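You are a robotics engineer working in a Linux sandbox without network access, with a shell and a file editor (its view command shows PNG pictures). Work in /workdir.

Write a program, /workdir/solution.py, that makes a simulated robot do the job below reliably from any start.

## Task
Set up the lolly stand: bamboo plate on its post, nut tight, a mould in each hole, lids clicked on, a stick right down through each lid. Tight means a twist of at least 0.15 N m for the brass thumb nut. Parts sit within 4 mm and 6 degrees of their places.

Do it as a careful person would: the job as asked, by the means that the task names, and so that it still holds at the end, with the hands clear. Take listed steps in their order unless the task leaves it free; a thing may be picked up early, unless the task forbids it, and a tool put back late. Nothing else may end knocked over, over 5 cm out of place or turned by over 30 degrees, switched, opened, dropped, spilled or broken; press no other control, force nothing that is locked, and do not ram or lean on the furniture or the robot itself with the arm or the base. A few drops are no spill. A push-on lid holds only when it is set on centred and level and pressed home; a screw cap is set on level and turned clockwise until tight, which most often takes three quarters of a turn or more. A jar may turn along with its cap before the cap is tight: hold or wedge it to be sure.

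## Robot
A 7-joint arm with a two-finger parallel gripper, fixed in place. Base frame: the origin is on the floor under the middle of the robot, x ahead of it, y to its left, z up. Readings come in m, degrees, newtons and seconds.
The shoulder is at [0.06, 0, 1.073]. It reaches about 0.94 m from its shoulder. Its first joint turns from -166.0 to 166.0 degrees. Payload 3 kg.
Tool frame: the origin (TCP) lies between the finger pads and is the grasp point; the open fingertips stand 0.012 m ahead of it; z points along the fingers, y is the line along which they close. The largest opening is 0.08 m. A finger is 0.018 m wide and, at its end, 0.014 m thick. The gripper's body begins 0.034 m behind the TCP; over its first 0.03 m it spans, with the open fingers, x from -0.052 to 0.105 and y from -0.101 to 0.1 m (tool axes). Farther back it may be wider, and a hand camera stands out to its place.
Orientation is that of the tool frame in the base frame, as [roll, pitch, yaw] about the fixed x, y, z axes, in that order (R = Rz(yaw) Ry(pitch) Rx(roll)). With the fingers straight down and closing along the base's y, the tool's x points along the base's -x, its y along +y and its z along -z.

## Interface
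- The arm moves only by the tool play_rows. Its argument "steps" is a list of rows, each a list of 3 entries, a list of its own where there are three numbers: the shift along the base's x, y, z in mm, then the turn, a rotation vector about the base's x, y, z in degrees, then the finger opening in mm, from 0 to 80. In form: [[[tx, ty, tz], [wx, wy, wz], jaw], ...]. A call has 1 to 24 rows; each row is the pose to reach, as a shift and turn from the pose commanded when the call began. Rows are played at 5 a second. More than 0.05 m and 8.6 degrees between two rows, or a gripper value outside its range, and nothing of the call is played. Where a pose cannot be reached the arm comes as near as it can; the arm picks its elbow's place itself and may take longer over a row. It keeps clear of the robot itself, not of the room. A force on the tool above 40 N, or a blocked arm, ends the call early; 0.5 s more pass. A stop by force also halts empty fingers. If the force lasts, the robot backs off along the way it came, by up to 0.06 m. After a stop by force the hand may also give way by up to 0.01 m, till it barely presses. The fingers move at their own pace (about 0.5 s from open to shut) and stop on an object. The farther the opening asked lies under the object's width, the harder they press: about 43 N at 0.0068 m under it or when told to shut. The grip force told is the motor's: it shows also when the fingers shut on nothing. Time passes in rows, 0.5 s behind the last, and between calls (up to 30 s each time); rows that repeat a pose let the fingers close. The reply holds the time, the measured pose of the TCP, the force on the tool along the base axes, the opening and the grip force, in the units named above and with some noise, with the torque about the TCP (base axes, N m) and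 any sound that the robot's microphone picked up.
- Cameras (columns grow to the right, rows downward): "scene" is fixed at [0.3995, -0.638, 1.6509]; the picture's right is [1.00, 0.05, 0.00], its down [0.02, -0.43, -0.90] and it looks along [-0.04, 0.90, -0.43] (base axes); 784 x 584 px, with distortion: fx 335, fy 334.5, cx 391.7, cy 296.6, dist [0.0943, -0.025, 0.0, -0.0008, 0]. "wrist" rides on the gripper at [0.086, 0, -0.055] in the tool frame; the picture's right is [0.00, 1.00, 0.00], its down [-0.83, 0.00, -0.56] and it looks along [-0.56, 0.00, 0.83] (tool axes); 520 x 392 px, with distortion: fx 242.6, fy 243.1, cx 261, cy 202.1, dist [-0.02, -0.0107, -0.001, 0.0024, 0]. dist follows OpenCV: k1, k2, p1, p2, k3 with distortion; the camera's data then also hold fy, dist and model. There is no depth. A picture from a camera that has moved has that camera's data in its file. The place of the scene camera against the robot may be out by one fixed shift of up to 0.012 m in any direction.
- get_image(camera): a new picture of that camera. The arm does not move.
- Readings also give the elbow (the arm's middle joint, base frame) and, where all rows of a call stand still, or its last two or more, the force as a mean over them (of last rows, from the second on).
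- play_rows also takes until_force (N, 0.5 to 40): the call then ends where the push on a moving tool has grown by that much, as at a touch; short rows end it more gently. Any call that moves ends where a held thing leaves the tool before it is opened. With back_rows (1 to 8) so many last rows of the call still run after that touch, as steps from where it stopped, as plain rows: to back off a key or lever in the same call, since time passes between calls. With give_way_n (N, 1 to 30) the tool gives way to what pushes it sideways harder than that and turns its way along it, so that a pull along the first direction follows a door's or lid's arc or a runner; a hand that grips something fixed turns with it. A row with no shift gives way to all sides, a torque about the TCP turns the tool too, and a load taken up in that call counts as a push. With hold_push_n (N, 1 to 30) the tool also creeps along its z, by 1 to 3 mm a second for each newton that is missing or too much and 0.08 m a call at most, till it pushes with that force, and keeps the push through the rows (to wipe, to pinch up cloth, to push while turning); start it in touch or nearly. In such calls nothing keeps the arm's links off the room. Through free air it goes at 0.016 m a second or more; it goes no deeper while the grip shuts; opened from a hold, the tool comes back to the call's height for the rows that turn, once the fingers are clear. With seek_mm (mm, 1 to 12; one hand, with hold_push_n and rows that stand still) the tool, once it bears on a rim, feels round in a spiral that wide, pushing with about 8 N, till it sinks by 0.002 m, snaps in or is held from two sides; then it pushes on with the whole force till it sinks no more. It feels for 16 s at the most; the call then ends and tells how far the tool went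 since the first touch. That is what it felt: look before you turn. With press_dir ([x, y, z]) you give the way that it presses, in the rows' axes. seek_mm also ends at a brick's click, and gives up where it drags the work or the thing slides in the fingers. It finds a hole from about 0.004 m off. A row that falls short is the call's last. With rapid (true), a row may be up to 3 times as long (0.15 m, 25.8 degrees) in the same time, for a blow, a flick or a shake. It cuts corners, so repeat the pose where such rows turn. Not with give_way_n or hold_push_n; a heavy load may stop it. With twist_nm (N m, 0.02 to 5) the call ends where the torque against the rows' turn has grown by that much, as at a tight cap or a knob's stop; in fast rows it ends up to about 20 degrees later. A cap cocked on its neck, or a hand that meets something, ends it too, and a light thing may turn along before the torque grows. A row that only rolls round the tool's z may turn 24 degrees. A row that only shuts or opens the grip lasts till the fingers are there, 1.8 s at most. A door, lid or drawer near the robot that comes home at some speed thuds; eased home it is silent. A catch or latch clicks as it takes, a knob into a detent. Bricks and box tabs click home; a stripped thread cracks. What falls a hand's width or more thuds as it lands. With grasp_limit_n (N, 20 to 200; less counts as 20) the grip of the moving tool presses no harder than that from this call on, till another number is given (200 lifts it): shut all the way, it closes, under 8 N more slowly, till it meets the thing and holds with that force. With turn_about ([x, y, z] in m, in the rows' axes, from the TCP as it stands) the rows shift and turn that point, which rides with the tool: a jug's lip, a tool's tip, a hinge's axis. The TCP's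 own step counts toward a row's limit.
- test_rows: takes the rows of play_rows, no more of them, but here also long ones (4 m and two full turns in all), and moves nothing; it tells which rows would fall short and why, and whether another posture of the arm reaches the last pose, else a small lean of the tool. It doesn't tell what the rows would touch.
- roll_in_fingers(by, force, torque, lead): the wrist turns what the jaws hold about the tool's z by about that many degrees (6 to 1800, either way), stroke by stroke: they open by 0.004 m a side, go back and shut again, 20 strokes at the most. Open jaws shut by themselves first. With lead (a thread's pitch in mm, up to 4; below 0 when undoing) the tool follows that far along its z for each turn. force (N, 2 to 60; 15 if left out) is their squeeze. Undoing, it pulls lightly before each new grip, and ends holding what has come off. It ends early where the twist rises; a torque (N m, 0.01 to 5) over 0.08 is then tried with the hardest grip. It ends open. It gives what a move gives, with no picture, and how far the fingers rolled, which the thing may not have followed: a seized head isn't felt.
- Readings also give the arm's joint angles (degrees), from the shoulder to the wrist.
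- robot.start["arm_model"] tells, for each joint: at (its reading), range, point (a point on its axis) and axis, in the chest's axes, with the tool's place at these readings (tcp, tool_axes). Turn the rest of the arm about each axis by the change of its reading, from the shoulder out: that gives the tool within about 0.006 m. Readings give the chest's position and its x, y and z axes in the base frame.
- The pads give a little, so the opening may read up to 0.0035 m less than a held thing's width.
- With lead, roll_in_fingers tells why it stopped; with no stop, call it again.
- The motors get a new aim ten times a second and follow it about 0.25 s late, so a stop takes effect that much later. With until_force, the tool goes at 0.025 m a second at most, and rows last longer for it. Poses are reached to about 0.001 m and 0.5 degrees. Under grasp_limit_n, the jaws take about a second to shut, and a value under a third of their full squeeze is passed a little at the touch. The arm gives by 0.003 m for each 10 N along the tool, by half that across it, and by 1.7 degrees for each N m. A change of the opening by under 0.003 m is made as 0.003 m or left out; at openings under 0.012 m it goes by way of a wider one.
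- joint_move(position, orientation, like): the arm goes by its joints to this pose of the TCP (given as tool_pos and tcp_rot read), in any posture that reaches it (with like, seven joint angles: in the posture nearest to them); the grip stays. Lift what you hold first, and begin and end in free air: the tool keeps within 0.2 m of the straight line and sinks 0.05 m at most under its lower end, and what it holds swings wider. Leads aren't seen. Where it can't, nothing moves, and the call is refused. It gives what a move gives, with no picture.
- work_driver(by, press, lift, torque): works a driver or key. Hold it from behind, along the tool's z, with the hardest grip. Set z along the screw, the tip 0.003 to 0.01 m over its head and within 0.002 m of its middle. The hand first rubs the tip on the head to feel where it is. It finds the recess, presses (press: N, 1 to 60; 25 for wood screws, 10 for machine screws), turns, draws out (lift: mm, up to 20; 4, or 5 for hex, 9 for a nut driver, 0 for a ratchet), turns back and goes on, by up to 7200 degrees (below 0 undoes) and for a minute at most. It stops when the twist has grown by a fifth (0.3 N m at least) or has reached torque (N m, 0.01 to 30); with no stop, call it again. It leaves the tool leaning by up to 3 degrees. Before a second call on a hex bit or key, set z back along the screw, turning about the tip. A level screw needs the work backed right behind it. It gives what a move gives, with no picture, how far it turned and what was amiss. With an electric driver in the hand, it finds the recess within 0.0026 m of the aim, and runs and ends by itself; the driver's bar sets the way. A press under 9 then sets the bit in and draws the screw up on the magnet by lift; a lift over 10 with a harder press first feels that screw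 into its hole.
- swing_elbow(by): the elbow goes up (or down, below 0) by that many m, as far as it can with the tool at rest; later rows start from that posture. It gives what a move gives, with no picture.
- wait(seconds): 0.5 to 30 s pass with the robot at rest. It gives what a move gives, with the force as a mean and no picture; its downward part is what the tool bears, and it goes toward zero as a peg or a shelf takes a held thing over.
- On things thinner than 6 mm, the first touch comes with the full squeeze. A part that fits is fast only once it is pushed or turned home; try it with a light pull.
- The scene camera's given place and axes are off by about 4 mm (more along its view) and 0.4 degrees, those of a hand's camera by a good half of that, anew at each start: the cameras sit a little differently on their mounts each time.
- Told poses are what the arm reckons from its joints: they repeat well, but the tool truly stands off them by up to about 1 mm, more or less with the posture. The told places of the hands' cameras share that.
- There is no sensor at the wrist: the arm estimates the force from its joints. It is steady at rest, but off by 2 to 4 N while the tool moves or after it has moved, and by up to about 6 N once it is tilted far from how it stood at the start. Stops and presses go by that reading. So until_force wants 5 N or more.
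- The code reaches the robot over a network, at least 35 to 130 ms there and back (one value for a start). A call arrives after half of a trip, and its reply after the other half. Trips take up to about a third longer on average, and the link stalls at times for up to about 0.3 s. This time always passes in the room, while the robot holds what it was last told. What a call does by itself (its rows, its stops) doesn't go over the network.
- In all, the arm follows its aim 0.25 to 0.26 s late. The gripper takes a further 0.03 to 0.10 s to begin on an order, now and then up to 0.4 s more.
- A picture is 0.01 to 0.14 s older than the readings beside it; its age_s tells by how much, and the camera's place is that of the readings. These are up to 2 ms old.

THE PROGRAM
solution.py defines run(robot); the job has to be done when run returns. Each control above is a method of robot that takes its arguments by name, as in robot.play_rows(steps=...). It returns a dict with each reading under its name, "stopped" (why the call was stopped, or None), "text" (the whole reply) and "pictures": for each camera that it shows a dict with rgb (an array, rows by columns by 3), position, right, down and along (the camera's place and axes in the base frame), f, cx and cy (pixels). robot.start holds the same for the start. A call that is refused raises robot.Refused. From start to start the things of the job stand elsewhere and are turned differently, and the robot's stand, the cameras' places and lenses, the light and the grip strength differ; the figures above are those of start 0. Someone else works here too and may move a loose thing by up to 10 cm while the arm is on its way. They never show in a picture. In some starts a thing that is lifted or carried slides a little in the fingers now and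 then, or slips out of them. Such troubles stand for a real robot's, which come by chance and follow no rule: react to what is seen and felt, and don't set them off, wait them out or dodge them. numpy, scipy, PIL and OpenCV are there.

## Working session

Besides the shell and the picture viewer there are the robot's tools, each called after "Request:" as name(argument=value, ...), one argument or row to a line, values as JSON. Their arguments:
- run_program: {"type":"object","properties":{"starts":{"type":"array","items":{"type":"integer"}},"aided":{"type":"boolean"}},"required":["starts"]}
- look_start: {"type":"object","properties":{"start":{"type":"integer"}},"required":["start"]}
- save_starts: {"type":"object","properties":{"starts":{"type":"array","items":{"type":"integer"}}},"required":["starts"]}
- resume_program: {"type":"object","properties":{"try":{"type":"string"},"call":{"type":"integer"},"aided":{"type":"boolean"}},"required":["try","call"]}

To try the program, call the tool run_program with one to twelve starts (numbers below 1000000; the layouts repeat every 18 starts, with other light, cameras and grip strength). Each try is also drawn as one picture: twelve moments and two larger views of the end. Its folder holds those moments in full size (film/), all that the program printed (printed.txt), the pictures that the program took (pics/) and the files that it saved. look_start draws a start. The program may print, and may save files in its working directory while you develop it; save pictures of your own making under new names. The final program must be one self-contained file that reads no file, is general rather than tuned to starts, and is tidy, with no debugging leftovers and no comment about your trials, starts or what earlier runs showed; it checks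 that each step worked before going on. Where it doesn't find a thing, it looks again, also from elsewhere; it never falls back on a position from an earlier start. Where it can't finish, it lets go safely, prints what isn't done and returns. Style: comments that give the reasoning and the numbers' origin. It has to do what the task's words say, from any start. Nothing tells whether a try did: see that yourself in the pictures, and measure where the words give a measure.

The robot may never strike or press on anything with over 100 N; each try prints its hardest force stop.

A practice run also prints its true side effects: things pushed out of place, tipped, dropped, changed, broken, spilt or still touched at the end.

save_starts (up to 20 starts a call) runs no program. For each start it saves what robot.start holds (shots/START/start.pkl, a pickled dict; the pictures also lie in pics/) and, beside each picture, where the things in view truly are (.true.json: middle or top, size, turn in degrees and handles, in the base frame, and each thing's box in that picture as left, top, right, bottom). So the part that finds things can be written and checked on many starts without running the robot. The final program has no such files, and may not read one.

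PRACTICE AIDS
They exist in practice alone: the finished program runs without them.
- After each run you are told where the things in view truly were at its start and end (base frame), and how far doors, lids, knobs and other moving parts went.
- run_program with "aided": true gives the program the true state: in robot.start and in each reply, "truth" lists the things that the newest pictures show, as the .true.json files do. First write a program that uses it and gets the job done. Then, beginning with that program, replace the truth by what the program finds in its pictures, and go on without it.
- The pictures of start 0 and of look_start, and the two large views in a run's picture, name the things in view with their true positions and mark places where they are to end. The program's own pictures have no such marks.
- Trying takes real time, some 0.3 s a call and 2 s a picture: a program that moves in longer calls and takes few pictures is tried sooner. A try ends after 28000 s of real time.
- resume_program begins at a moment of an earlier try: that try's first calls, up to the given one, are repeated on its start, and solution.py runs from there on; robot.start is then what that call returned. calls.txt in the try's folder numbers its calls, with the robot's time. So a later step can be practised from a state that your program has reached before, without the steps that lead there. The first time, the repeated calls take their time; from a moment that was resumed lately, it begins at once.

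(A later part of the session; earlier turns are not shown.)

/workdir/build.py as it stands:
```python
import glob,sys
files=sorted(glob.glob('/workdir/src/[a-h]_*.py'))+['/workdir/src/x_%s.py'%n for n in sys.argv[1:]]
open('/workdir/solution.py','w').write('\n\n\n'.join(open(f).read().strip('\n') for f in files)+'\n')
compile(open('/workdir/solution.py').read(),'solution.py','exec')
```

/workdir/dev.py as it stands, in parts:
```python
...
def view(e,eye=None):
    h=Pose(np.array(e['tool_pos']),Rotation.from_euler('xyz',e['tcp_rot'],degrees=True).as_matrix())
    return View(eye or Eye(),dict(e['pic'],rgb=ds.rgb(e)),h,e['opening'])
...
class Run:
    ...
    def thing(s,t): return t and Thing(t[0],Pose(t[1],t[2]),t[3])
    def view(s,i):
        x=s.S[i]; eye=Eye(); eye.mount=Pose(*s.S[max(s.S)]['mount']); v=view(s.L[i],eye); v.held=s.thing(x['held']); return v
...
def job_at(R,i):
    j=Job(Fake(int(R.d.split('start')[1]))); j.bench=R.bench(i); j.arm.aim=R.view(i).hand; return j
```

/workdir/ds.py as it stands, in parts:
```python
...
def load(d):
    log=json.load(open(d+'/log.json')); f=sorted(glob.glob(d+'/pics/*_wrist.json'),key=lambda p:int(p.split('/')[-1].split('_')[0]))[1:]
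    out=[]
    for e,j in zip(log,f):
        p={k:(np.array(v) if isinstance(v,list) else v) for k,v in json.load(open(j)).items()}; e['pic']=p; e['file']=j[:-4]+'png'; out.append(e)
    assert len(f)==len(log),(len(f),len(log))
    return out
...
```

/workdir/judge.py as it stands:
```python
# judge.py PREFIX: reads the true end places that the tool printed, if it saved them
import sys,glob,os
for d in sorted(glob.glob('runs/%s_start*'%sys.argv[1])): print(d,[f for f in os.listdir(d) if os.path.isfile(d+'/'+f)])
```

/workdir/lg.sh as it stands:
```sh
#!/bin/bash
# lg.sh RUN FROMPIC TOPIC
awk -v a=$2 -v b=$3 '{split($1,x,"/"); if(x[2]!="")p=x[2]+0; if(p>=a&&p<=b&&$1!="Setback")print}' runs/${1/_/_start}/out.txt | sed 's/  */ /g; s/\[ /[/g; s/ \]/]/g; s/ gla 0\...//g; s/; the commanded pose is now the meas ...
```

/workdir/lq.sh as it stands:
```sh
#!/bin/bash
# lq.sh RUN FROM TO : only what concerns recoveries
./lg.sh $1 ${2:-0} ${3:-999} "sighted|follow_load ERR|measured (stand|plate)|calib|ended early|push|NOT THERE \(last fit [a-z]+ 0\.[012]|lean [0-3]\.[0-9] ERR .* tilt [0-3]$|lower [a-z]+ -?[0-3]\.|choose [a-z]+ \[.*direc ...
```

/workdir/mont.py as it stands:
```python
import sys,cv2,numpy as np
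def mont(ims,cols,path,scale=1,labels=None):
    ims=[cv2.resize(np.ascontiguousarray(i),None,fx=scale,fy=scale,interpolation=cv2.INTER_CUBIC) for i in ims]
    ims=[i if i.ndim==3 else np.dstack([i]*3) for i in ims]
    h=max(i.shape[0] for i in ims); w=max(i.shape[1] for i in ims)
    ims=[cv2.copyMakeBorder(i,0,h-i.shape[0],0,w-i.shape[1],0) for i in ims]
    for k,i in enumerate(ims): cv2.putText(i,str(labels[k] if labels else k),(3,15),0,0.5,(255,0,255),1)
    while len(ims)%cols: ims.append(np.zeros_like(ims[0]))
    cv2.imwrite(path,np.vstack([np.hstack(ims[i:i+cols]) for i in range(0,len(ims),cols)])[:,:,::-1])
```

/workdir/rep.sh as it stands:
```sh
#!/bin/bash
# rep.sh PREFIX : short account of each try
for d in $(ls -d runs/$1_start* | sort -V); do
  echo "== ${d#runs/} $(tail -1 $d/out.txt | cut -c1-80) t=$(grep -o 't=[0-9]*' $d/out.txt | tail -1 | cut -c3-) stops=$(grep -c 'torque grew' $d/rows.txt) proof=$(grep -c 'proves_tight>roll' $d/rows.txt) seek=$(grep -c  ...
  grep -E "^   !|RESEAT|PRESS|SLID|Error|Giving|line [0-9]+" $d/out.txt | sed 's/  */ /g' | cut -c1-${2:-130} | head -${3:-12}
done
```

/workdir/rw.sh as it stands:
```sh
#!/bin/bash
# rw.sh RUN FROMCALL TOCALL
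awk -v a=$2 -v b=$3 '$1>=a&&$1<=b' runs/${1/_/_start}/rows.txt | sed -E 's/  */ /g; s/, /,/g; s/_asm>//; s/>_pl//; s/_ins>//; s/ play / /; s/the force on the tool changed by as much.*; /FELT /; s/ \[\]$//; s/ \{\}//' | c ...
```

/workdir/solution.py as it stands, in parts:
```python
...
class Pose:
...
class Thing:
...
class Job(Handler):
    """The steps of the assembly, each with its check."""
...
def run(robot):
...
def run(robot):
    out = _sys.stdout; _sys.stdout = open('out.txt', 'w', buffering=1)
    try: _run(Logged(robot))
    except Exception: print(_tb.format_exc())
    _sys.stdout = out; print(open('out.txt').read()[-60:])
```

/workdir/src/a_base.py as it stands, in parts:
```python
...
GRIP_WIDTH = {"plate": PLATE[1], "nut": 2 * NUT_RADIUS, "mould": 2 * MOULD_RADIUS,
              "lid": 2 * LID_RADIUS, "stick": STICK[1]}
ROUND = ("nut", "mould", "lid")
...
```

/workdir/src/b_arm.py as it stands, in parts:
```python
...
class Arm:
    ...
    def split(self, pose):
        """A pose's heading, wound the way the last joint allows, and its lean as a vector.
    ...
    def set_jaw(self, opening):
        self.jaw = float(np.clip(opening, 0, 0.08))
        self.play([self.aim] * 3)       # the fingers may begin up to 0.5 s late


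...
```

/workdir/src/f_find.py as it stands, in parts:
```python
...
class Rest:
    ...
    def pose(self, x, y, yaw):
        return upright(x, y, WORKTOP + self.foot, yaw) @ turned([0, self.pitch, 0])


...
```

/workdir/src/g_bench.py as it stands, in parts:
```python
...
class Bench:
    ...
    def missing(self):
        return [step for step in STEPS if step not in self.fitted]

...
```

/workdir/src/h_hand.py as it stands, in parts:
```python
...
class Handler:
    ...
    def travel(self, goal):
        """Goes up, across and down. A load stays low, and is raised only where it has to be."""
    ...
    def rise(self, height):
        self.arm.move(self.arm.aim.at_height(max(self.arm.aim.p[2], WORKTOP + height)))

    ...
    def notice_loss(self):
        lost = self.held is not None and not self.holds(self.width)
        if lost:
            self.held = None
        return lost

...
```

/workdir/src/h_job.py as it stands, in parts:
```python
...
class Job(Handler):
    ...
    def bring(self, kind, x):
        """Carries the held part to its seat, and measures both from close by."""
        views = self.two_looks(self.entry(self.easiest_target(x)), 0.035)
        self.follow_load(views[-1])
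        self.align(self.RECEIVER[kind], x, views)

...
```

```bash
cd /workdir && rm judge.py; ./rep.sh 020 110 6 | grep -v "follow_load SLID"; echo; ./lq.sh 020_25 | head -30; echo; ./lq.sh 020_32 | tail -32 | head -14; echo; ./lq.sh 020_23 | grep -v OK; echo; ./lq.sh 020_27 | grep -v OK;  echo; ./lq.sh 020_30 | grep -v OK
```

```text
== 020_start19 The lolly stand is set up. t=661 stops=1 proof=5 seek=1 jm=0
== 020_start20 The lolly stand is set up. t=667 stops=1 proof=6 seek=0 jm=0
== 020_start22 The lolly stand is set up. t=652 stops=2 proof=3 seek=0 jm=0
== 020_start23 The lolly stand is set up. t=798 stops=1 proof=3 seek=0 jm=0
253/73 press PRESS
 ! the lid is not where it should be (last fit lid 0.42)
307/93 press PRESS
== 020_start25 Not done: nut, mould, mould, mould, mould, lid, lid, lid, lid, stick, stick, sti t=86 stops=0 proof=0 seek=0 jm=2
 ! a move ended early (stopped in row 11: the held thing left the tool; the commanded pose is now the measured
 ! the nut is not where it should be (last fit nut 0.17)
 ! no loose nut can be seen and gripped (last fit nut 0.17)
 ! the nut is not where it should be (last fit nut 0.14)
 ! no loose nut can be seen and gripped (last fit nut 0.14)
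 ! the nut is not where it should be (last fit nut 0.16)
== 020_start26 The lolly stand is set up. t=653 stops=2 proof=17 seek=0 jm=0
308/95 press PRESS
== 020_start27 The lolly stand is set up. t=797 stops=1 proof=7 seek=0 jm=1
 ! a move ended early (stopped in row 5: the held thing left the tool; the commanded pose is now the measured 
 ! the mould is not where it should be (last fit mould 0.08)
 ! a move ended early (stopped in row 11: the held thing left the tool; the commanded pose is now the measured
 ! the mould is not where it should be (last fit mould 0.09)
== 020_start29 The lolly stand is set up. t=650 stops=1 proof=6 seek=1 jm=0
== 020_start30 The lolly stand is set up. t=740 stops=2 proof=16 seek=1 jm=0
 ! the lid is not where it should be (last fit lid 0.42)
== 020_start32 Not done: lid, stick, stick, stick, stick t=594 stops=1 proof=4 seek=0 jm=2
 ! a move ended early (stopped in row 8: the held thing left the tool; the commanded pose is now the measured 
 ! the nut is not where it should be (last fit nut 0.14)
 ! a move ended early (stopped in row 17: the held thing left the tool; the commanded pose is now the measured
 ! the lid is not where it should be (last fit lid 0.06)
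 ! no loose lid can be seen and gripped (last fit lid 0.95)
== 020_start33 The lolly stand is set up. t=665 stops=2 proof=7 seek=2 jm=0
== 020_start35 The lolly stand is set up. t=676 stops=1 proof=3 seek=1 jm=0

13 survey
17 follow_load 
18 follow_load 
20 OK ('plate', 0.0)
22 measured nut 0.90 moved [0.5 -0.1 0.] 0.1 lean 0.0 
31 survey
 ! no loose nut 0.17
Setback: no loose nut
41 survey
 ! no loose nut 0.14
Setback: no loose nut
51 survey
 ! no loose nut 0.16
Setback: no loose nut
61 survey
 ! no loose nut 0.13
Setback: no loose nut
71 survey
 ! no loose nut 0.13
Setback: no loose nut
81 survey
 ! no loose nut 0.16
Setback: no loose nut
91 survey
 ! no loose nut 0.19
Setback: no loose nut
101 survey
 ! no loose nut 0.13
Setback: no loose nut
111 survey

 ! no loose lid 0.30
Setback: no loose lid
132 survey
 ! no loose lid 0.28
Setback: no loose lid
140 survey
 ! no loose lid 0.23
Setback: no loose lid
148 survey
 ! no loose lid 0.27
Setback: no loose lid
156 survey
 ! no loose lid 0.25
Setback: no loose lid

13 survey
17 follow_load 
18 follow_load 
22 measured nut 0.89 moved [-0.4 0.3 0.] -0.0 lean 0.0 
25 follow_load 
26 follow_load 
26 lower nut 5.3 [0.9, -0.2, 4.2]
28 measured nut 0.92 moved [-0.9 0.3 6.6] -0.0 lean 1.8 
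33 measured nut 0.88 moved [0.1 0.6 0.9] 0.0 lean 1.3 
35 measured mould 0.83 moved [-1.1 0.7 0.] 0.0 lean 0.0 
38 follow_load 
39 follow_load 
41 measured mould 0.89 moved [-1.1 0.9 -0.3] -0.0 lean 1.1 
43 measured mould 0.82 moved [-1.4 -0. 0.] 0.0 lean 0.0 
46 follow_load 
47 follow_load 
49 measured mould 0.90 moved [-0.4 -0.1 -0.6] 0.0 lean 0.4 
51 measured mould 0.88 moved [-1.7 0.4 0.] 0.0 lean 0.0 
54 follow_load 
55 follow_load 
57 measured mould 0.88 moved [0.6 -0. -0.2] -0.0 lean 0.3 
59 measured mould 0.74 moved [-1.3 -1.6 0.] 0.0 lean 0.0 
62 follow_load 
63 follow_load 
65 measured mould 0.90 moved [-0.9 0.9 -0.1] 0.0 lean 0.3 
67 measured lid 0.95 moved [-0.8 0.5 0.] 3.6 lean 0.0 
70 follow_load 
70 measured mould 0.87 moved [-0.1 1.4 0.] 0.0 lean 0.0 
71 follow_load 
73 measured lid 0.95 moved [-1.1 0.3 1.2] -88.3 lean 0.4 
73 press PRESS
75 measured lid 0.95 moved [-1. 0.3 1.5] -88.8 lean 0.4 
 ! the lid NOT THERE 0.42
Setback: the lid NOT THERE
85 survey
87 measured lid 0.95 moved [-0.4 -0.2 0.] -0.8 lean 0.0 
90 follow_load 
90 measured mould 0.81 moved [-0. 0.5 0.] 0.0 lean 0.0 
91 follow_load 
93 measured lid 0.95 moved [-1.1 0.7 1.5] -88.2 lean 0.7 
93 press PRESS
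95 measured lid 0.94 moved [-0.7 0.4 0.5] -88.2 lean 0.6 
97 measured lid 0.94 moved [-0.4 0.6 0.] -0.8 lean 0.0 
100 follow_load 
100 measured mould 0.88 moved [0.2 -0.2 0.] 0.0 lean 0.0 
101 follow_load 
103 measured lid 0.95 moved [-0.5 0.4 0.1] -88.6 lean 0.7 
105 measured lid 0.95 moved [-0.4 0.4 0.] -0.9 lean 0.0 
108 follow_load 
108 measured mould 0.88 moved [-0.8 -0.3 0.] 0.0 lean 0.0 
109 follow_load 
111 measured lid 0.95 moved [-0.4 0.9 0.2] -88.2 lean 0.6 
113 measured stick 0.87 moved [-0.4 0.3 0.] 0.0 lean 1.7 
115 follow_load 
115 measured lid 0.92 moved [-1. 1.2 0.] -0.2 lean 0.0 
116 follow_load 
118 measured stick 0.78 moved [-0.5 0.7 -0.2] -1.7 lean 0.4 
120 measured stick 0.84 moved [-0.8 0.4 0.] -0.0 lean 1.5 
122 follow_load 
122 measured lid 0.92 moved [0.9 -0.9 0.] 0.1 lean 0.0 
123 follow_load 
125 measured stick 0.76 moved [-0.2 0.3 -0.4] -1.6 lean 0.1 
127 measured stick 0.82 moved [-0.7 0.7 0.] 0.0 lean 1.6 
129 follow_load 
129 measured lid 0.93 moved [0.4 -0.2 0.] -0.5 lean 0.0 
130 follow_load 
132 measured stick 0.79 moved [-0.3 1.2 -0.4] -2.3 lean 0.4 
134 measured stick 0.89 moved [-0.9 0.6 0.] 0.0 lean 1.4 
136 follow_load 
136 measured lid 0.92 moved [-0.1 0.4 0.] 0.4 lean 0.0 
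137 follow_load SLID 
138 follow_load 
140 measured stick 0.73 moved [-0.9 0.4 -0.3] -0.5 lean 0.3 
148 survey
The lolly stand is set up.

13 survey
17 follow_load 
18 follow_load 
22 measured nut 0.90 moved [0.5 0.6 0.] -0.1 lean 0.0 
25 follow_load 
26 follow_load 
26 lower nut 5.4 [1.2, 0.0, 0.6]
28 measured nut 0.91 moved [-0.3 -0.3 6.9] 0.0 lean 2.3 
37 measured nut 0.76 moved [0.1 0. 1.2] -0.0 lean 0.7 
39 measured mould 0.82 moved [-1.9 0.6 0.] 0.0 lean 0.0 
42 follow_load 
43 follow_load 
45 measured mould 0.88 moved [1.5 1.7 0.3] -0.0 lean 1.3 
47 measured mould 0.72 moved [-2.1 -0.3 0.] 0.0 lean 0.0 
50 follow_load 
51 follow_load 
53 measured mould 0.89 moved [-0. 0.2 0.3] -0.0 lean 1.0 
55 measured mould 0.89 moved [-1.6 1.4 0.] 0.0 lean 0.0 
58 follow_load 
59 follow_load 
61 measured mould 0.90 moved [0.6 -0.9 0.2] 0.0 lean 1.7 
63 measured mould 0.81 moved [-1.5 0.1 0.] 0.0 lean 0.0 
72 survey mouF90@0 0.86
74 choose mould F90 [234 676 917] head 127 lean [20 -19 0] at 69 MOVE
76 measured mould 0.80 moved [-2. 1. 0.] 0.7 lean 90.0 
77 put_down PUT lean 0 hand [-0. 70. 0.]
79 measured mould 0.80 moved [-0. -5. 0.] 0.0 lean 0.0 
88 survey mouF90@0 0.73
90 choose mould F90 [212 659 917] head 260 lean [0 -20 0] at 39 MOVE
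92 measured mould 0.86 moved [-0.3 -1.7 0.] -0.1 lean 90.0 
93 put_down PUT lean 0 hand [-0. 70. 0.]
95 measured mould 0.82 moved [-0. -1.6 0.] 0.0 lean 0.0 
98 follow_load 
99 follow_load 
101 measured mould 0.89 moved [0.8 0.4 0.8] 0.0 lean 1.2 
103 measured lid 0.94 moved [0.6 1.5 0.] -1.8 lean 0.0 
106 follow_load 
106 measured mould 0.88 moved [1.7 1.2 0.] 0.0 lean 0.0 
107 follow_load 
109 measured lid 0.91 moved [1.7 -0. -0.9] -89.2 lean 2.3 
111 measured lid 0.93 moved [1. 1.5 0.] 0.4 lean 0.0 
114 follow_load 
114 measured mould 0.82 moved [-1. -0.4 0.] 0.0 lean 0.0 
115 follow_load 
117 measured lid 0.93 moved [0.2 -0.9 1.1] -80.3 lean 0.6 
119 measured lid 0.94 moved [1. 1.8 0.] 0.5 lean 0.0 
122 follow_load 
122 measured mould 0.88 moved [0.6 -0.3 0.] 0.0 lean 0.0 
123 follow_load 
125 measured lid 0.94 moved [0.3 -1.4 0.9] -88.5 lean 0.8 
127 measured lid 0.93 moved [2. 2. 0.] 1.0 lean 0.0 
130 follow_load 
130 measured mould 0.84 moved [-0.6 0.1 0.] 0.0 lean 0.0 
131 follow_load 
133 measured lid 0.95 moved [0.5 0.5 0.1] -86.3 lean 1.1 
135 measured stick 0.83 moved [-1.4 0.9 0.] 0.0 lean 1.7 
137 follow_load SLID 
137 measured lid 0.93 moved [1.3 -0.8 0.] -0.5 lean 0.0 
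138 follow_load 
140 measured stick 0.83 moved [0.4 0. -0.] 1.4 lean 1.3 
142 measured stick 0.79 moved [-5.9 -1.6 0.] -0.1 lean 1.6 
144 follow_load 
144 measured lid 0.93 moved [-1. 0. 0.] 0.5 lean 0.0 
145 follow_load 
147 measured stick 0.80 moved [0.7 0.1 0.2] -1.7 lean 1.2 
149 measured stick 0.81 moved [-1.9 1.4 0.] 0.0 lean 1.6 
151 follow_load SLID 
151 measured lid 0.93 moved [0.6 -0.8 0.] -0.8 lean 0.0 
152 follow_load 
154 measured stick 0.83 moved [0.3 -0.1 -0.1] 0.9 lean 1.0 
156 measured stick 0.89 moved [-1.6 1.2 0.] 0.0 lean 1.8 
158 follow_load SLID 
158 measured lid 0.92 moved [-0.5 1.5 0.] 1.2 lean 0.0 
159 follow_load 
161 measured stick 0.80 moved [0.3 0. -0.3] -0.2 lean 1.3 
169 survey
The lolly stand is set up.

13 survey
17 follow_load 
18 follow_load 
22 measured nut 0.92 moved [-0.8 -0.1 0.] -0.1 lean 0.0 
25 follow_load 
26 follow_load 
26 lower nut 11.3 [-0.5, -0.2, 1.4]
28 measured nut 0.92 moved [0.4 0.2 7.3] -0.0 lean 2.8 
46 measured nut 0.87 moved [0.7 -0. 1.1] 0.0 lean 2.3 
48 measured mould 0.88 moved [-0.3 0.1 0.] 0.0 lean 0.0 
51 follow_load 
52 follow_load 
54 measured mould 0.90 moved [0.7 1.4 -0.] 0.0 lean 1.9 
56 measured mould 0.88 moved [-0.3 0.2 0.] 0.0 lean 0.0 
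59 follow_load 
60 follow_load 
62 measured mould 0.90 moved [0.8 -0.3 -0.] -0.0 lean 1.3 
64 measured mould 0.87 moved [0. 0.4 0.] 0.0 lean 0.0 
67 follow_load 
68 follow_load 
70 measured mould 0.91 moved [0.9 1.4 -0.3] -0.0 lean 1.2 
72 measured mould 0.83 moved [-0.1 0. 0.] 0.0 lean 0.0 
75 follow_load 
76 follow_load 
78 measured mould 0.90 moved [0.3 1.5 0.1] -0.0 lean 1.6 
 ! the lid NOT THERE 0.42
Setback: the lid NOT THERE
88 survey
90 measured lid 0.95 moved [-0.2 0.2 0.] -3.0 lean 0.0 
93 follow_load 
93 measured mould 0.89 moved [-0.5 0.5 0.] 0.0 lean 0.0 
94 follow_load 
96 measured lid 0.95 moved [1. -0.7 0.3] -89.5 lean 0.3 
98 measured lid 0.94 moved [-0.3 0.1 0.] -1.0 lean 0.0 
101 follow_load 
101 measured mould 0.87 moved [0.3 -1. 0.] 0.0 lean 0.0 
102 follow_load 
104 measured lid 0.94 moved [-0.7 0.6 0.3] -89.5 lean 0.1 
106 measured lid 0.95 moved [-0.3 0.1 0.] 3.3 lean 0.0 
109 follow_load 
109 measured mould 0.84 moved [-0.1 1.9 0.] 0.0 lean 0.0 
110 follow_load 
112 measured lid 0.94 moved [-0.3 0. -0.] -89.4 lean 0.3 
114 measured lid 0.94 moved [-0.5 0.3 0.] 4.4 lean 0.0 
117 follow_load 
117 measured mould 0.85 moved [-0.7 -0.4 0.] 0.0 lean 0.0 
118 follow_load 
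120 measured lid 0.92 moved [-0.4 -0.9 0.2] -89.6 lean 0.4 
122 measured stick 0.82 moved [-0.6 0. 0.] 0.0 lean 1.6 
124 follow_load 
124 measured lid 0.92 moved [1.6 -1. 0.] 1.2 lean 0.0 
125 follow_load 
127 measured stick 0.85 moved [-0.1 -0.2 0.2] -1.2 lean 1.1 
129 measured stick 0.83 moved [-0.5 -0.2 0.] 0.0 lean 1.6 
131 follow_load 
131 measured lid 0.93 moved [-1.3 0.3 0.] -0.0 lean 0.0 
132 follow_load 
134 measured stick 0.84 moved [-0.7 0.1 0.1] 2.9 lean 0.8 
136 measured stick 0.84 moved [-1.3 0.1 0.] 0.0 lean 1.9 
138 follow_load 
138 measured lid 0.93 moved [0.2 1. 0.] -0.0 lean 0.0 
139 follow_load SLID 
140 follow_load 
142 measured stick 0.83 moved [-0.1 0.2 0.1] 3.8 lean 0.5 
144 measured stick 0.84 moved [-0.9 0.2 -0.] 0.0 lean 1.7 
146 follow_load 
146 measured lid 0.93 moved [-0.7 -1.3 0.] 0.5 lean 0.0 
147 follow_load 
149 measured stick 0.83 moved [-0.2 -0.1 0.4] 1.4 lean 0.9 
157 survey
The lolly stand is set up.
```

```bash
cd /workdir && sed -i 's/sighted|follow_load ERR|/sighted|follow_load|lean [0-3]\\.[0-9] ?$|/' lq.sh && ./lq.sh 020_32 | grep -v OK | head -12; cat dev.py show.py; grep -n "left the tool" runs/020_start25/rows.txt runs/020_start32/rows.txt runs/020_start27/rows.txt | cut -c1-60
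```

```text
13 survey
31 survey
39 lower nut 5.5 [-1.3, 1.0, 0.3]
106 survey
 ! no loose lid 0.95
Setback: no loose lid
124 survey
 ! no loose lid 0.30
Setback: no loose lid
132 survey
 ! no loose lid 0.28
Setback: no loose lid
import glob,ds,numpy as np,cv2,sys,os
from mont import mont
np.set_printoptions(suppress=True,linewidth=200,precision=2)
for _f in sorted(glob.glob('/workdir/src/[a-h]_*.py')): exec(compile(open(_f).read(),_f,'exec'))
RUNS=['runs/007_start5']+sorted(glob.glob('runs/009*'))
NAMES={'lolly stand':'stand','bamboo plate':'plate','brass thumb nut':'nut','lolly mould':'mould','slotted lid':'lid','lolly stick':'stick','drinking glass':'glass'}
TALL={'stand':.067,'plate':.008,'nut':.015,'mould':.078,'lid':.022,'stick':.125,'glass':.109}
def truth(e,kind,maxtilt=5):
    return [upright(*t['centre'][:2],t['foot_top_z'][0],t['yaw']) for t in e['truth'] if NAMES.get(t['name'])==kind and t['tilt']<=maxtilt]
def view(e,eye=None):
    h=Pose(np.array(e['tool_pos']),Rotation.from_euler('xyz',e['tcp_rot'],degrees=True).as_matrix())
    return View(eye or Eye(),dict(e['pic'],rgb=ds.rgb(e)),h,e['opening'])
def crop(im,c,r,out=200):
    s=out/(2*r); M=np.array([[s,0,out/2-s*c[0]],[0,s,out/2-s*c[1]]])
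    return np.clip(cv2.warpAffine(im,M,(out,out),flags=cv2.INTER_CUBIC),0,255).astype(np.uint8),M
def overlay(v,things,c=None,r=None,out=300,in_hand=False,blocks=()):
    P=v.project(np.vstack([t.pose(t.shape.points) for t in things])); P=np.clip(P,0,[520,392])
    if c is None: c=(P.min(0)+P.max(0))/2; r=np.ptp(P,axis=0).max()/2+6
    im,M=crop(v.rgb*190,c,r,out)
    for t in things:
        for tr in traces_of(t,v,blocks,in_hand):
            for p,ok in zip(tr.pixels,tr.confirmed()): cv2.circle(im,tuple(np.int32((M@np.r_[p,1]).round())),1,(0,0,255) if ok else (255,0,0),-1)
    return im
FLAT=freedom([.004,.004,0],[0,0,3])
def calibrated(L):
    eye=Eye(); C=[e for e in L if e['tag']=='calib']; V=[view(e,eye) for e in C]
    t=Thing('plate',truth(C[0],'plate')[0])
    for k in range(2): t=fit(t,V,FLAT,eye=eye)
    return eye,t,V
import pickle
class Run:
    def __init__(s,d):
        d=d if d.startswith('runs') else 'runs/'+d.replace('_','_start'); s.d=d; s.L=ds.load(d); s.S={}
        with open(d+'/states.pkl','rb') as f:
            while True:
                try: x=pickle.load(f); s.S[x['pic']]=x
                except EOFError: break
    def thing(s,t): return t and Thing(t[0],Pose(t[1],t[2]),t[3])
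    def view(s,i):
        x=s.S[i]; eye=Eye(); eye.mount=Pose(*s.S[max(s.S)]['mount']); v=view(s.L[i],eye); v.held=s.thing(x['held']); return v
    def bench(s,i):
        x=s.S[i]; b=Bench(); b.centre=x['centre']; b.stand=x['stand'] and Pose(*x['stand']); b.fitted=dict(x['fitted']); b.loose=[s.thing(t) for t in x['loose']]; b.vacated=list(x['vacated'])
        F=[k for k,e in enumerate(s.L) if e['tag'].endswith('survey')][:8]
        if i>F[-1]: b.first_views=[s.view(k) for k in F]
        return b
    def truth(s,i,kind): return [(t['centre'],t['yaw'],t['tilt']) for t in s.L[i]['truth'] if NAMES.get(t['name'])==kind]
def draw(v,things):
    im=np.clip(v.rgb*190,0,255).astype(np.uint8)
    for t in things:
        for c in t.shape.contours[:1]: cv2.polylines(im,[cv2.convexHull(np.int32(np.clip(v.project(t.pose(c.points)),-2000,2000)))],True,(255,0,0) if t.fallen else (0,0,255))
    return im
class Fake:
    Refused=KeyError
    def __init__(s,n): s.start=pickle.load(open('shots/%d/start.pkl'%(n%18),'rb'))
def job_at(R,i):
    j=Job(Fake(int(R.d.split('start')[1]))); j.bench=R.bench(i); j.arm.aim=R.view(i).hand; return j
from dev import *
ims=[];lab=[]
for a in sys.argv[1:]:
    if '_' in a: R=Run(a); name=a; continue
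    i=int(a); v=R.view(i); b=R.bench(i)
    ims.append(draw(v,[t for t in b.loose if t.kind!='glass']+([replace(v.held,pose=v.hand@v.held.pose)] if v.held else []))); lab.append(name+' '+a+' '+R.L[i]['tag'][-22:])
mont(ims,min(len(ims),3 if len(ims)<=6 else 4),'v/m.png',.8 if len(ims)>6 else 1,lab)
runs/020_start25/rows.txt:61:61 play bring>two_looks>travel>
runs/020_start32/rows.txt:61:61 play bring>two_looks>travel>
runs/020_start32/rows.txt:314:314 play bring>two_looks>trave
runs/020_start27/rows.txt:217:217 play bring>two_looks>trave
runs/020_start27/rows.txt:260:260 play bring>two_looks>trave
```

```bash
cd /workdir && ./rw.sh 020_25 56 63 200; ./rw.sh 020_32 308 316 200; OMP_NUM_THREADS=1 python show.py 020_25 24 25 30 31 32 33
```

```text
56 PIC 22 fetch>pick>approach>two_looks
57 fetch>pick>approach>move 2 94.6 [0.1874,0.6079,0.9749] [-179.9,9.8,-50.0] [0.3,-2.1,-2.0] -0.25 0.0374 [52.6,17.3,25.3,114.4,0.8,43.9,-54.0]
58 fetch>pick>close_on>feel {'until_force': 8} 12 97.6 [0.1873,0.6087,0.9156] [-179.9,9.8,-50.0] [-1.4,0.2,-0.8] 0.07 0.0374 [55.7,22.8,22.0,116.0,-0.8,36.8,-53.7]
59 fetch>pick>close_on>set_jaw 3 99.0 [0.1873,0.6087,0.9149] [-179.9,9.8,-50.0] [-1.2,0.1,-1.8] 0.07 0.026 [55.7,22.9,22.0,116.0,-0.8,36.7,-53.7]
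60 PIC 23 fetch>pick
61 bring>two_looks>travel>move 14 101.7 [0.3139,0.4991,0.9783] [-179.7,10.0,-46.8] [0.0,-2.7,-2.5] -0.06 0.0 [39.8,7.6,21.5,125.2,9.4,44.7,-78.6] stopped in row 11: the held thing left the tool; the c
62 survey>rise>move 6 103.5 [0.3138,0.4987,1.1703] [-179.8,9.9,-46.8] [0.3,-1.0,-2.4] -0.03 0.0 [38.0,-2.8,21.5,107.9,11.1,72.0,-76.8]
63 survey>travel>move 7 105.5 [0.0472,0.4669,1.1704] [180.0,-12.1,-63.3] [0.6,1.1,-0.7] 0.01 0.0799 [47.4,-13.6,41.7,113.2,3.1,87.6,-29.7]
308 fetch>pick>approach>two_looks>travel>move 8 491.5 [0.5144,0.2415,0.9754] [-179.9,9.9,-127.1] [-0.1,0.1,-1.4] -0.05 0.0515 [3.3,-1.7,24.1,138.6,8.6,34.2,-32.2]
309 PIC 97 fetch>pick>approach>two_looks
310 fetch>pick>approach>move 2 492.8 [0.5208,0.2504,0.9754] [-179.9,10.0,-130.4] [-0.7,-1.3,-0.3] -0.06 0.0515 [3.5,-0.2,24.5,137.0,6.5,34.0,-26.7]
311 fetch>pick>close_on>feel {'until_force': 8} 13 496.0 [0.5211,0.2502,0.9149] [-179.9,10.0,-130.3] [1.1,-0.4,-1.2] 0.01 0.0515 [4.2,7.7,23.5,138.8,1.4,24.8,-23.6]
312 fetch>pick>close_on>set_jaw 3 497.4 [0.5211,0.2502,0.9148] [-179.9,10.0,-130.3] [1.1,-0.4,-1.1] 0.01 0.0403 [4.2,7.7,23.5,138.8,1.4,24.8,-23.6]
313 PIC 98 fetch>pick
314 bring>two_looks>travel>move 22 501.5 [0.4247,0.3013,1.0301] [-179.7,10.0,-95.1] [0.8,-1.4,-1.8] -0.1 0.0 [9.6,-14.6,27.7,141.2,19.4,46.4,-60.7] stopped in row 17: the held thing left the tool; the
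315 survey>rise>move 5 503.1 [0.4243,0.3011,1.1695] [-179.7,10.0,-95.1] [0.0,0.3,-1.6] -0.08 0.0 [9.9,-22.1,23.5,126.8,17.7,68.1,-58.4] ['heard: thud']
316 survey>travel>move 10 505.6 [0.0353,0.3891,1.1697] [180.0,-11.9,-111.5] [0.3,0.6,-1.2] 0.11 0.0796 [30.7,-37.7,46.4,124.9,26.2,95.8,-1.1]
```

View /workdir/v/m.png

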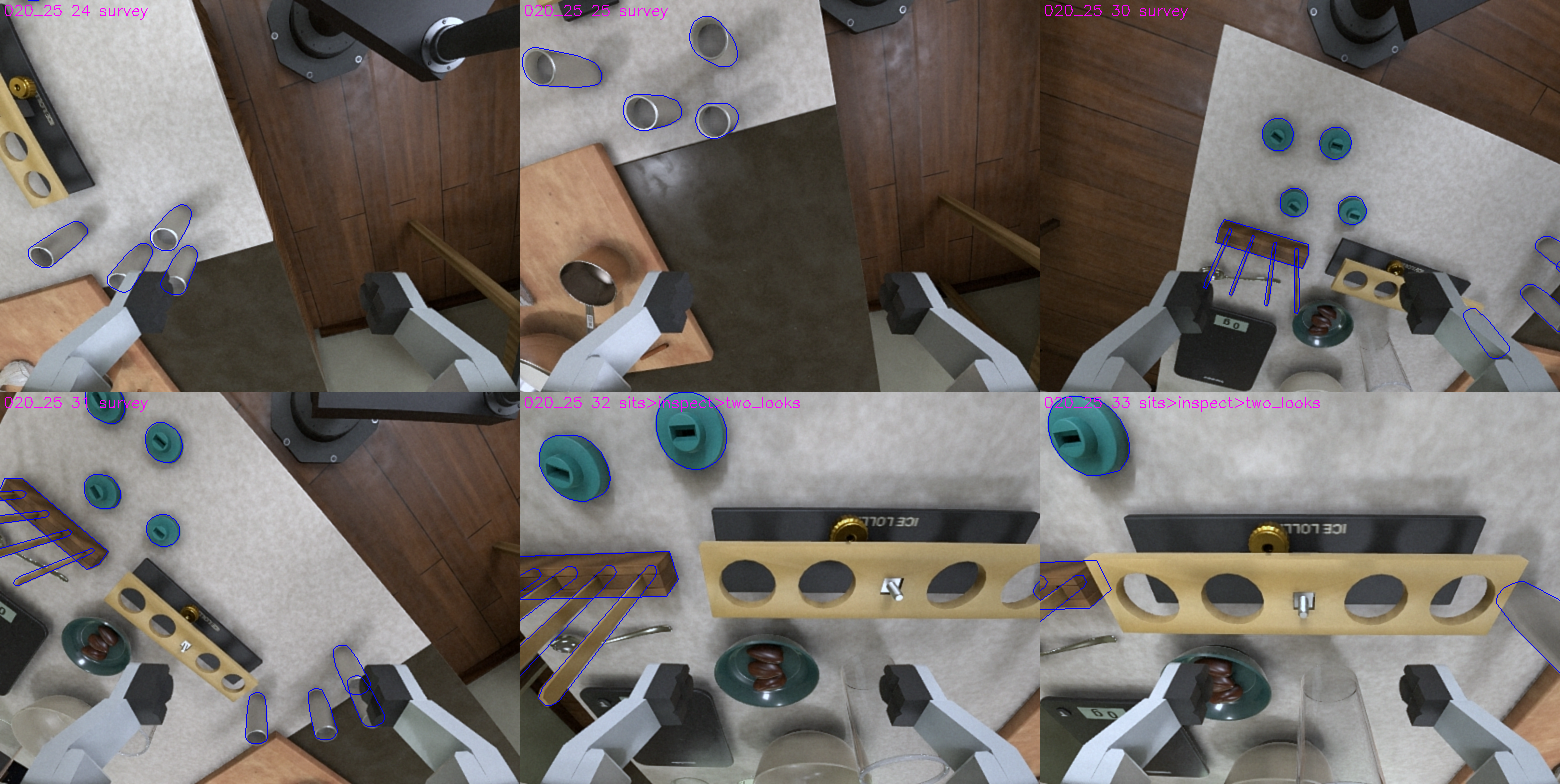

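```bash
cd /workdir && cat > t31.py <<'EOF'
import glob,re,json,numpy as np,os
np.set_printoptions(suppress=True,precision=0)
for d in sorted(glob.glob('runs/0*')):
    if not os.path.exists(d+'/rows.txt'): continue
    rows=open(d+'/rows.txt').read().splitlines()
    try: L=json.load(open(d+'/log.json'))
    except Exception: continue
    for i,r in enumerate(rows):
        if 'left the tool' in r:
            n=int(r.split()[0]); v=re.findall(r'\[([-0-9., ]+)\]',r); pos=np.array(eval(v[0]))
            prev=[x for x in rows[:i] if 'PIC' not in x][-1]; op=re.search(r' (0\.\d+) \[[^\]]*\] [^\[]*\[[^\]]*\]$',prev); ppos=np.array(eval(re.findall(r'\[([-0-9., ]+)\]',prev)[0]))
            w=float(op.group(1)); kind=min({'nut':.026,'mould':.034,'lid':.0405,'stick':.002,'plate':.053}.items(),key=lambda kv:abs(kv[1]-w))[0]
            bef=[t for e in L if e.get('n',0)<n for t in e['truth'] if t['name'].endswith(kind)]
            aft=[t for e in L if n<e.get('n',0)<n+25 for t in e['truth'] if t['name'].endswith(kind)]
            new=[t for t in aft if all(np.linalg.norm(np.subtract(t['centre'],b['centre']))>.004 for b in bef)]
            s=''
            if new: t=new[-1]; s='%s z %.0f tilt %d'%(1000*(t['centre']-pos)[:2],1000*t['centre'][2]-900,t['tilt'])
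            print(d[5:],kind,'h %.0f'%(1000*pos[2]-900),'came',1000*(pos-ppos)[:2],'landed',s)
EOF
python t31.py; ./rw.sh 020_27 217 217 130;  ./rw.sh 020_27 260 260 130
```

```text
013_start10 lid h 140 came [-28.  38.] landed [  0. -22.] z 11 tilt 0
013_start15 mould h 190 came [ 97. -99.] landed [-168.   46.] z 17 tilt 90
013_start15 lid h 142 came [-1. 78.] landed [-42. 159.] z 11 tilt 180
013_start3 mould h 189 came [ -2. -42.] landed [-12.  -2.] z 17 tilt 90
013_start3 mould h 188 came [-0.  1.] landed [ 5. -2.] z 39 tilt 0
013_start5 stick h 150 came [-1.  1.] landed [10.  1.] z 66 tilt 8
013_start5 stick h 148 came [ 2. -2.] landed 
014_start8 nut h 122 came [-0.  0.] landed [1. 0.] z 67 tilt 0
017_start1 mould h 109 came [48. 12.] landed [ -10. -100.] z -883 tilt 90
017_start12 nut h 99 came [152. -63.] landed [-4.  2.] z 7 tilt 180
017_start12 mould h 108 came [-22.  17.] landed [ 34. -40.] z 17 tilt 90
017_start12 mould h 104 came [-4.  7.] landed [  8. -23.] z 17 tilt 90
017_start12 lid h 71 came [-23.  19.] landed [ 2. -1.] z 11 tilt 0
017_start12 lid h 270 came [-47. 204.] landed [-5. 42.] z 11 tilt 0
017_start12 lid h 69 came [ 164. -217.] landed [-32.  13.] z 11 tilt 0
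017_start12 stick h 270 came [-81.  17.] landed [-28.  28.] z 1 tilt 90
017_start5 lid h 143 came [ 6. 69.] landed [-104.  -13.] z 21 tilt 85
019_start3 mould h 100 came [-0.  0.] landed [-0. -0.] z 49 tilt 0
020_start25 nut h 78 came [ 127. -110.] landed 
020_start27 mould h 109 came [ 10. -38.] landed 
020_start27 mould h 132 came [  64. -103.] landed 
020_start32 nut h 49 came [108. -52.] landed 
020_start32 lid h 130 came [-96.  51.] landed 
217 bring>two_looks>travel>move 19 331.9 [0.1972,0.6918,1.0089] [180.0,0.2,-148.7] [-0.5,-1.8,0.1] -0.18 0.0 [62.6,32.6,21.0,83.5,
260 bring>two_looks>travel>move 21 414.9 [0.2009,0.5693,1.0317] [-179.9,0.0,-17.6] [-0.4,-1.3,-0.4] -0.03 0.0 [46.2,10.1,31.3,113.
```

```bash
cd /workdir && cat > t32.py <<'EOF'
from dev import *
import time
class Done(Exception): pass
for name in sys.argv[1:]:
    R=Run(name); out=[]
    for i,e in enumerate(R.L):
        if e['tag']=='bring>two_looks' and not R.L[i-1]['tag'].startswith('bring'):
            k=i-1; j=job_at(R,i); j.arm.aim=R.view(k).hand; j.held=R.thing(R.S[i]['held']); j.width=GRIP_WIDTH[j.held.kind]
            if j.held.kind not in ROUND: continue
            j.arm.reading=dict(j.arm.reading,opening=e['opening'])
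            def play(poses,**o):
                out.append('%s '%j.held.kind[:3]+''.join('0123456789abcdefghijklmnopqrstuvwxyz'[int(max(0,100*((p@j.held.pose).p[2]-.9)))] for p in poses)); raise Done
            j.arm.play=play; t=time.time()
            try: j.travel(R.view(i).hand)
            except Done: out[-1]+=' %.1fs'%(time.time()-t)
    print(name,' | '.join(out))
EOF
OMP_NUM_THREADS=1 python t32.py 020_32 020_27 020_20 020_35
```

```text
020_32 nut 1333333356666667777888888866668aa 0.2s | mou 133333335555777777777799 0.1s | mou 13333357777777777788888887777799 0.1s | mou 13333333335777777776666799 0.1s | mou 13333333336666633333699 0.0s | lid 24444444455555566667777acc 0.1s | lid 244444466667777777888899999999bcc 0.2s | lid 2479999cccccccccccbbbbaaaaaaaacc 0.3s
020_27 nut 133333333566666777778888866668aa 0.1s | mou 13333577777778888888777777799 0.1s | mou 133333336666777777777766666799 0.1s | mou 13333333357777777799 0.1s | mou 233333333357777777799 0.1s | lid 255555555555566667777acc 0.1s | lid 2444468888888aaaabbbbbbaaaacc 0.2s | lid 2444444666677777777777acc 0.2s | lid 2444444444444555577778aaaabbbbbaaaaaaaa88888acc 0.3s
020_20 nut 13333335666668aa 0.0s | mou 13333336666777777777777777777799 0.1s | mou 1333333333336666799 0.0s | mou 133333335777777777799 0.1s | mou 1333333333336666799 0.0s | lid 244444444555566667777acc 0.1s | lid 2444444444444666677779bbbbccccccaaaaacc 0.2s | lid 244445777788888aaaaccccccccbbbbaaaaa99999bcc 0.3s | lid 246666899999bbbbccccccccbbbbbbcc 0.3s
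020_35 nut 2469999999666665555533333358aa 0.1s | mou 13333333666677777777777777777799 0.1s | mou 13333335777778888aaaaa87777799 0.1s | mou 1333333577777777799 0.1s | mou 1333333666677777777799 0.1s | lid 244444555555555557777acc 0.1s | lid 2444444466667777777777acc 0.1s | lid 24777778aaaacccccccbbbbaaaaaa9999bcc 0.3s | lid 25888889999999bbbbcccccccbbbbaaaaaacc 0.5s
```

```bash
cd /workdir && cat > mk_res.py <<'EOF'
# mk_res.py RUN PIC CODE : solution.py that takes up the state saved at that picture and runs CODE
import sys,pickle,subprocess,base64
from dev import *
R=Run(sys.argv[1]); i=int(sys.argv[2]); x=R.S[i]
subprocess.run([sys.executable,'build.py','log']+sys.argv[4:],check=True)
def plain(o):
    if isinstance(o,np.ndarray): return 'np.array(%r)'%o.tolist()
    if isinstance(o,(list,tuple)): return ('[%s]' if isinstance(o,list) else '(%s,)')%','.join(map(plain,o))
    if isinstance(o,dict): return '{%s}'%','.join('%s:%s'%(plain(k),plain(v)) for k,v in o.items())
    if isinstance(o,np.generic): return repr(o.item())
    return repr(o)
open('solution.py','a').write('''
def _run(robot):
    x = %s
    job = Job(robot); b = job.bench; th = lambda t: t and Thing(t[0], Pose(t[1], t[2]), t[3])
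    job.eye.mount = Pose(*x['mount']); b.centre = x['centre']; b.stand = Pose(*x['stand']); b.fitted = x['fitted']
    b.loose = [th(t) for t in x['loose']]; b.vacated = x['vacated']; job.held = th(x['held']); arm = job.arm
    if job.held:
        job.width = GRIP_WIDTH[job.held.kind]; job.origin = arm.aim @ job.held.pose; arm.jaw = 0
    job.find_work = lambda: None
%s
'''%(plain(x),'\n'.join('    '+l for l in sys.argv[3].split('\n'))))
print('call',x['n'])
EOF
grep -n "PIC" runs/020_start27/rows.txt | awk -F: '$1>212 && $1<220'; sed -n '215,218p' runs/020_start27/calls.txt | cut -c1-150; sed -n '1,2p' runs/020_start27/calls.txt | cut -c1-150; grep -E "^(21[4-9]|220) " runs/020_start27/rows.txt | sed 's/.*\] stopped/stopped/' | cut -c1-200
```

```text
216:216 PIC 64 fetch>pick
215 330.5 s play_rows
216 330.5 s get_image
217 331.9 s play_rows
218 333.6 s play_rows
1 1.3 s play_rows
2 1.4 s get_image
214 play fetch>pick>close_on>feel {'until_force': 8} 13 329.1 [0.1872, 0.7296, 0.9695] [-179.9, 0.0, -140.2] [2.1, -1.7, 0.1] -0.14 0.0449 [65.5, 42.6, 21.2, 73.1, -15.5, 67.1, 47.8]  []
215 play fetch>pick>close_on>set_jaw {} 3 330.5 [0.1872, 0.7296, 0.9696] [-179.9, 0.0, -140.2] [2.4, -1.5, 0.4] -0.14 0.0345 [65.5, 42.6, 21.2, 73.1, -15.5, 67.1, 47.8]  []
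216 PIC 64 fetch>pick
stopped in row 5: the held thing left the tool; the commanded pose is now t []
218 play survey>rise>move {} 5 333.6 [0.1972, 0.6911, 1.1697] [-179.9, 0.2, -148.7] [1.2, -0.5, -1.5] -0.17 0.0 [65.0, 31.6, 21.7, 61.1, -11.4, 89.1, 52.6]  []
219 play survey>travel>move {} 12 336.6 [0.0748, 0.4492, 1.1697] [-180.0, -12.0, -67.0] [0.6, -0.6, 0.3] -0.1 0.08 [56.9, -15.1, 29.6, 116.6, 1.8, 87.2, -28.3]  []
220 PIC 65 survey
```

```bash
cd /workdir && python mk_res.py 020_27 64 "
_p = arm.play
arm.play = lambda poses, **o: _p(poses, grasp_limit_n=20, **o)
with suppress(Setback): job.bring('mould', b.missing[0][1])
print(arm.pose.p * 1000, arm.reading['time_s'])
job.notice_loss(); job.rise(0.27); arm.set_jaw(0.08); robot.wait(seconds=2)
print(arm.pose.p * 1000)"
```

```text
call 216
```

Request:
resume_program(
  try="020_start27",
  call=216,
)

```text
start 27: the program ran to its end; ended at 338 s after 4 calls; force stops 0; side effects: none; picture: runs/021_start27/film.png
truly, at the start (base frame, m): lolly stand middle [0.338, 0.485, 0.933], turned -45.0 degrees; bamboo plate middle [0.271, 0.398, 0.904], turned -52.0 degrees; lolly mould middle [0.216, 0.623, 0.939], turned -26.0 degrees; lolly stick middle [0.606, 0.32, 0.967], turned 45.0 degrees; lolly mould middle [0.138, 0.678, 0.939], turned 118.0 degrees; lolly stick middle [0.583, 0.343, 0.967], turned 45.0 degrees; lolly mould middle [0.388, 0.71, 0.939], turned -16.0 degrees; lolly stick middle [0.555, 0.371, 0.967], turned 45.0 degrees; lolly mould middle [0.187, 0.729, 0.939], turned -23.0 degrees; lolly stick middle [0.53, 0.396, 0.967], turned 45.0 degrees; brass thumb nut middle [0.121, 0.521, 0.907], turned 108.0 degrees; slotted lid middle [0.406, 0.283, 0.911],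 turned -54.0 degrees; slotted lid middle [0.42, 0.205, 0.911], turned -62.0 degrees; slotted lid middle [0.472, 0.324, 0.911], turned -34.0 degrees; slotted lid middle [0.533, 0.231, 0.911], turned -34.0 degrees
truly, at the end (base frame, m): lolly stand middle [0.339, 0.484, 0.933], turned -45.0 degrees; bamboo plate middle [0.339, 0.484, 0.95], turned -45.0 degrees; lolly mould middle [0.405, 0.419, 0.949], turned -22.0 degrees; lolly stick middle [0.606, 0.32, 0.967], turned 45.0 degrees; lolly mould middle [0.368, 0.454, 0.949], turned 62.0 degrees; lolly stick middle [0.583, 0.343, 0.967], turned 45.0 degrees; lolly mould middle [0.309, 0.514, 0.949], turned -12.0 degrees; lolly stick middle [0.555, 0.371, 0.967], turned 45.0 degrees; lolly mould middle [0.191, 0.725, 0.939], turned -31.0 degrees; lolly stick middle [0.53, 0.396, 0.967], turned 45.0 degrees; brass thumb nut middle [0.339, 0.484, 0.961], turned 91.0 degrees; slotted lid middle [0.406, 0.283, 0.911], turned -54.0 degrees; slotted lid middle [0.42, 0.205, 0.911], turned -62.0 degrees; slotted lid middle [0.472, 0.324, 0.911], turned -34.0 degrees; slotted lid middle [0.533, 0.231, 0.911], turned -34.0 degrees; steel measuring cup middle [0.179, 0.976, 0.943], turned 104.0 degrees
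one) []
[ 197.9  692.4 1008.9] 332.7
[ 197.8  691.8 1169.7]
```

```bash
cd /workdir && cat > code_light.txt <<'EOF'
_p = arm.play
arm.play = lambda poses, **o: _p(poses, grasp_limit_n=20, **o)
with suppress(Setback): job.bring(job.held.kind, b.missing[0][1])
t = arm.reading['time_s']
job.notice_loss(); job.rise(0.27); arm.set_jaw(0.08); robot.wait(seconds=2)
print(arm.pose.p * 1000, t)
EOF
python mk_res.py 020_32 98 "$(cat code_light.txt)"
```

```text
call 313
```

Request:
resume_program(
  try="020_start32",
  call=313,
)

```text
start 32: the program ran to its end; ended at 508 s after 4 calls; force stops 0; side effects: none; picture: runs/022_start32/film.png
truly, at the start (base frame, m): lolly stand middle [0.329, 0.42, 0.933], turned -46.0 degrees; bamboo plate middle [0.209, 0.361, 0.904], turned -42.0 degrees; lolly mould middle [0.339, 0.567, 0.939], turned 59.0 degrees; lolly stick middle [0.571, 0.285, 0.967], turned 45.0 degrees; lolly mould middle [0.126, 0.662, 0.939], turned -10.0 degrees; lolly stick middle [0.548, 0.308, 0.967], turned 45.0 degrees; lolly mould middle [0.261, 0.595, 0.939], turned 51.0 degrees; lolly stick middle [0.52, 0.336, 0.967], turned 45.0 degrees; lolly mould middle [0.082, 0.62, 0.939], turned 130.0 degrees; lolly stick middle [0.494, 0.361, 0.967], turned 45.0 degrees; brass thumb nut middle [0.037, 0.546, 0.907], turned 124.0 degrees; slotted lid middle [0.349, 0.208, 0.911], turned -28.0 degrees; slotted lid middle [0.448, 0.178, 0.911], turned -42.0 degrees; slotted lid middle [0.439, 0.292, 0.911], turned -66.0 degrees; slotted lid middle [0.522, 0.252, 0.911], turned -51.0 degrees; drinking glass middle [0.449, 0.605, 0.955], turned -45.0 degrees
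truly, at the end (base frame, m): lolly stand middle [0.329, 0.42, 0.933], turned -46.0 degrees; bamboo plate middle [0.329, 0.419, 0.95], turned -46.0 degrees; lolly mould middle [0.392, 0.352, 0.949], turned 33.0 degrees; lolly stick middle [0.571, 0.285, 0.967], turned 45.0 degrees; lolly mould middle [0.299, 0.45, 0.949], turned -66.0 degrees; lolly stick middle [0.548, 0.308, 0.967], turned 45.0 degrees; lolly mould middle [0.359, 0.388, 0.949], turned -5.0 degrees; lolly stick middle [0.52, 0.336, 0.967], turned 45.0 degrees; lolly mould middle [0.264, 0.486, 0.949], turned 74.0 degrees; lolly stick middle [0.494, 0.361, 0.967], turned 45.0 degrees; brass thumb nut middle [0.329, 0.42, 0.961], turned 104.0 degrees; slotted lid middle [0.392, 0.352, 0.991], turned 44.0 degrees; slotted lid middle [0.359, 0.388, 0.991], turned -135.0 degrees; slotted lid middle [0.439, 0.292, 0.911], turned -66.0 degrees; slotted lid middle [0.34, 0.34, 0.915], turned 165.0 degrees; dried date middle [0.501, 0.492, 0.915], turned -50.0 degrees
se is now the measured one) []
[ 424.5  300.9 1169.7] 501.5
```

```bash
cd /workdir && python mk_res.py 020_25 23 "$(cat code_light.txt)"
```

```text
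call 60
```

Request:
resume_program(
  try="020_start25",
  call=60,
)

```text
start 25: the program ran to its end; ended at 108 s after 4 calls; force stops 0; side effects: none; picture: runs/023_start25/film.png
truly, at the start (base frame, m): lolly stand middle [0.361, 0.551, 0.933], turned -47.0 degrees; bamboo plate middle [0.254, 0.425, 0.904], turned -41.0 degrees; lolly mould middle [0.119, 0.601, 0.939], turned -35.0 degrees; lolly stick middle [0.571, 0.356, 0.967], turned 45.0 degrees; lolly mould middle [0.084, 0.666, 0.939], turned 152.0 degrees; lolly stick middle [0.548, 0.379, 0.967], turned 45.0 degrees; lolly mould middle [0.261, 0.706, 0.939], turned 119.0 degrees; lolly stick middle [0.52, 0.406, 0.967], turned 45.0 degrees; lolly mould middle [0.153, 0.696, 0.939], turned -126.0 degrees; lolly stick middle [0.494, 0.432, 0.967], turned 45.0 degrees; brass thumb nut middle [0.187, 0.609, 0.907], turned 162.0 degrees; slotted lid middle [0.374, 0.299, 0.911], turned -41.0 degrees; slotted lid middle [0.438, 0.256, 0.911], turned -63.0 degrees; slotted lid middle [0.389, 0.402, 0.911], turned -45.0 degrees; slotted lid middle [0.462, 0.353, 0.911], turned -67.0 degrees
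truly, at the end (base frame, m): lolly stand middle [0.361, 0.551, 0.933], turned -47.0 degrees; bamboo plate middle [0.361, 0.552, 0.95], turned -47.0 degrees; lolly mould middle [0.119, 0.601, 0.939], turned -35.0 degrees; lolly stick middle [0.571, 0.356, 0.967], turned 45.0 degrees; lolly mould middle [0.084, 0.666, 0.939], turned 152.0 degrees; lolly stick middle [0.548, 0.379, 0.967], turned 45.0 degrees; lolly mould middle [0.261, 0.706, 0.939], turned 119.0 degrees; lolly stick middle [0.52, 0.406, 0.967], turned 45.0 degrees; lolly mould middle [0.153, 0.696, 0.939], turned -126.0 degrees; lolly stick middle [0.494, 0.432, 0.967], turned 45.0 degrees; brass thumb nut middle [0.369, 0.465, 0.907], turned 79.0 degrees; slotted lid middle [0.374, 0.299, 0.911], turned -41.0 degrees; slotted lid middle [0.438, 0.256, 0.911], turned -63.0 degrees; slotted lid middle [0.389, 0.402, 0.911], turned -45.0 degrees; slotted lid middle [0.462, 0.353, 0.911], turned -67.0 degrees; drinking glass middle [0.449, 0.675, 0.955], turned -45.0 degrees
se is now the measured one) []
[ 315.1  498.2 1170.2] 101.9
```

```bash
cd /workdir && python mk_res.py 020_27 80 "$(cat code_light.txt)"
```

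```text
call 259
```

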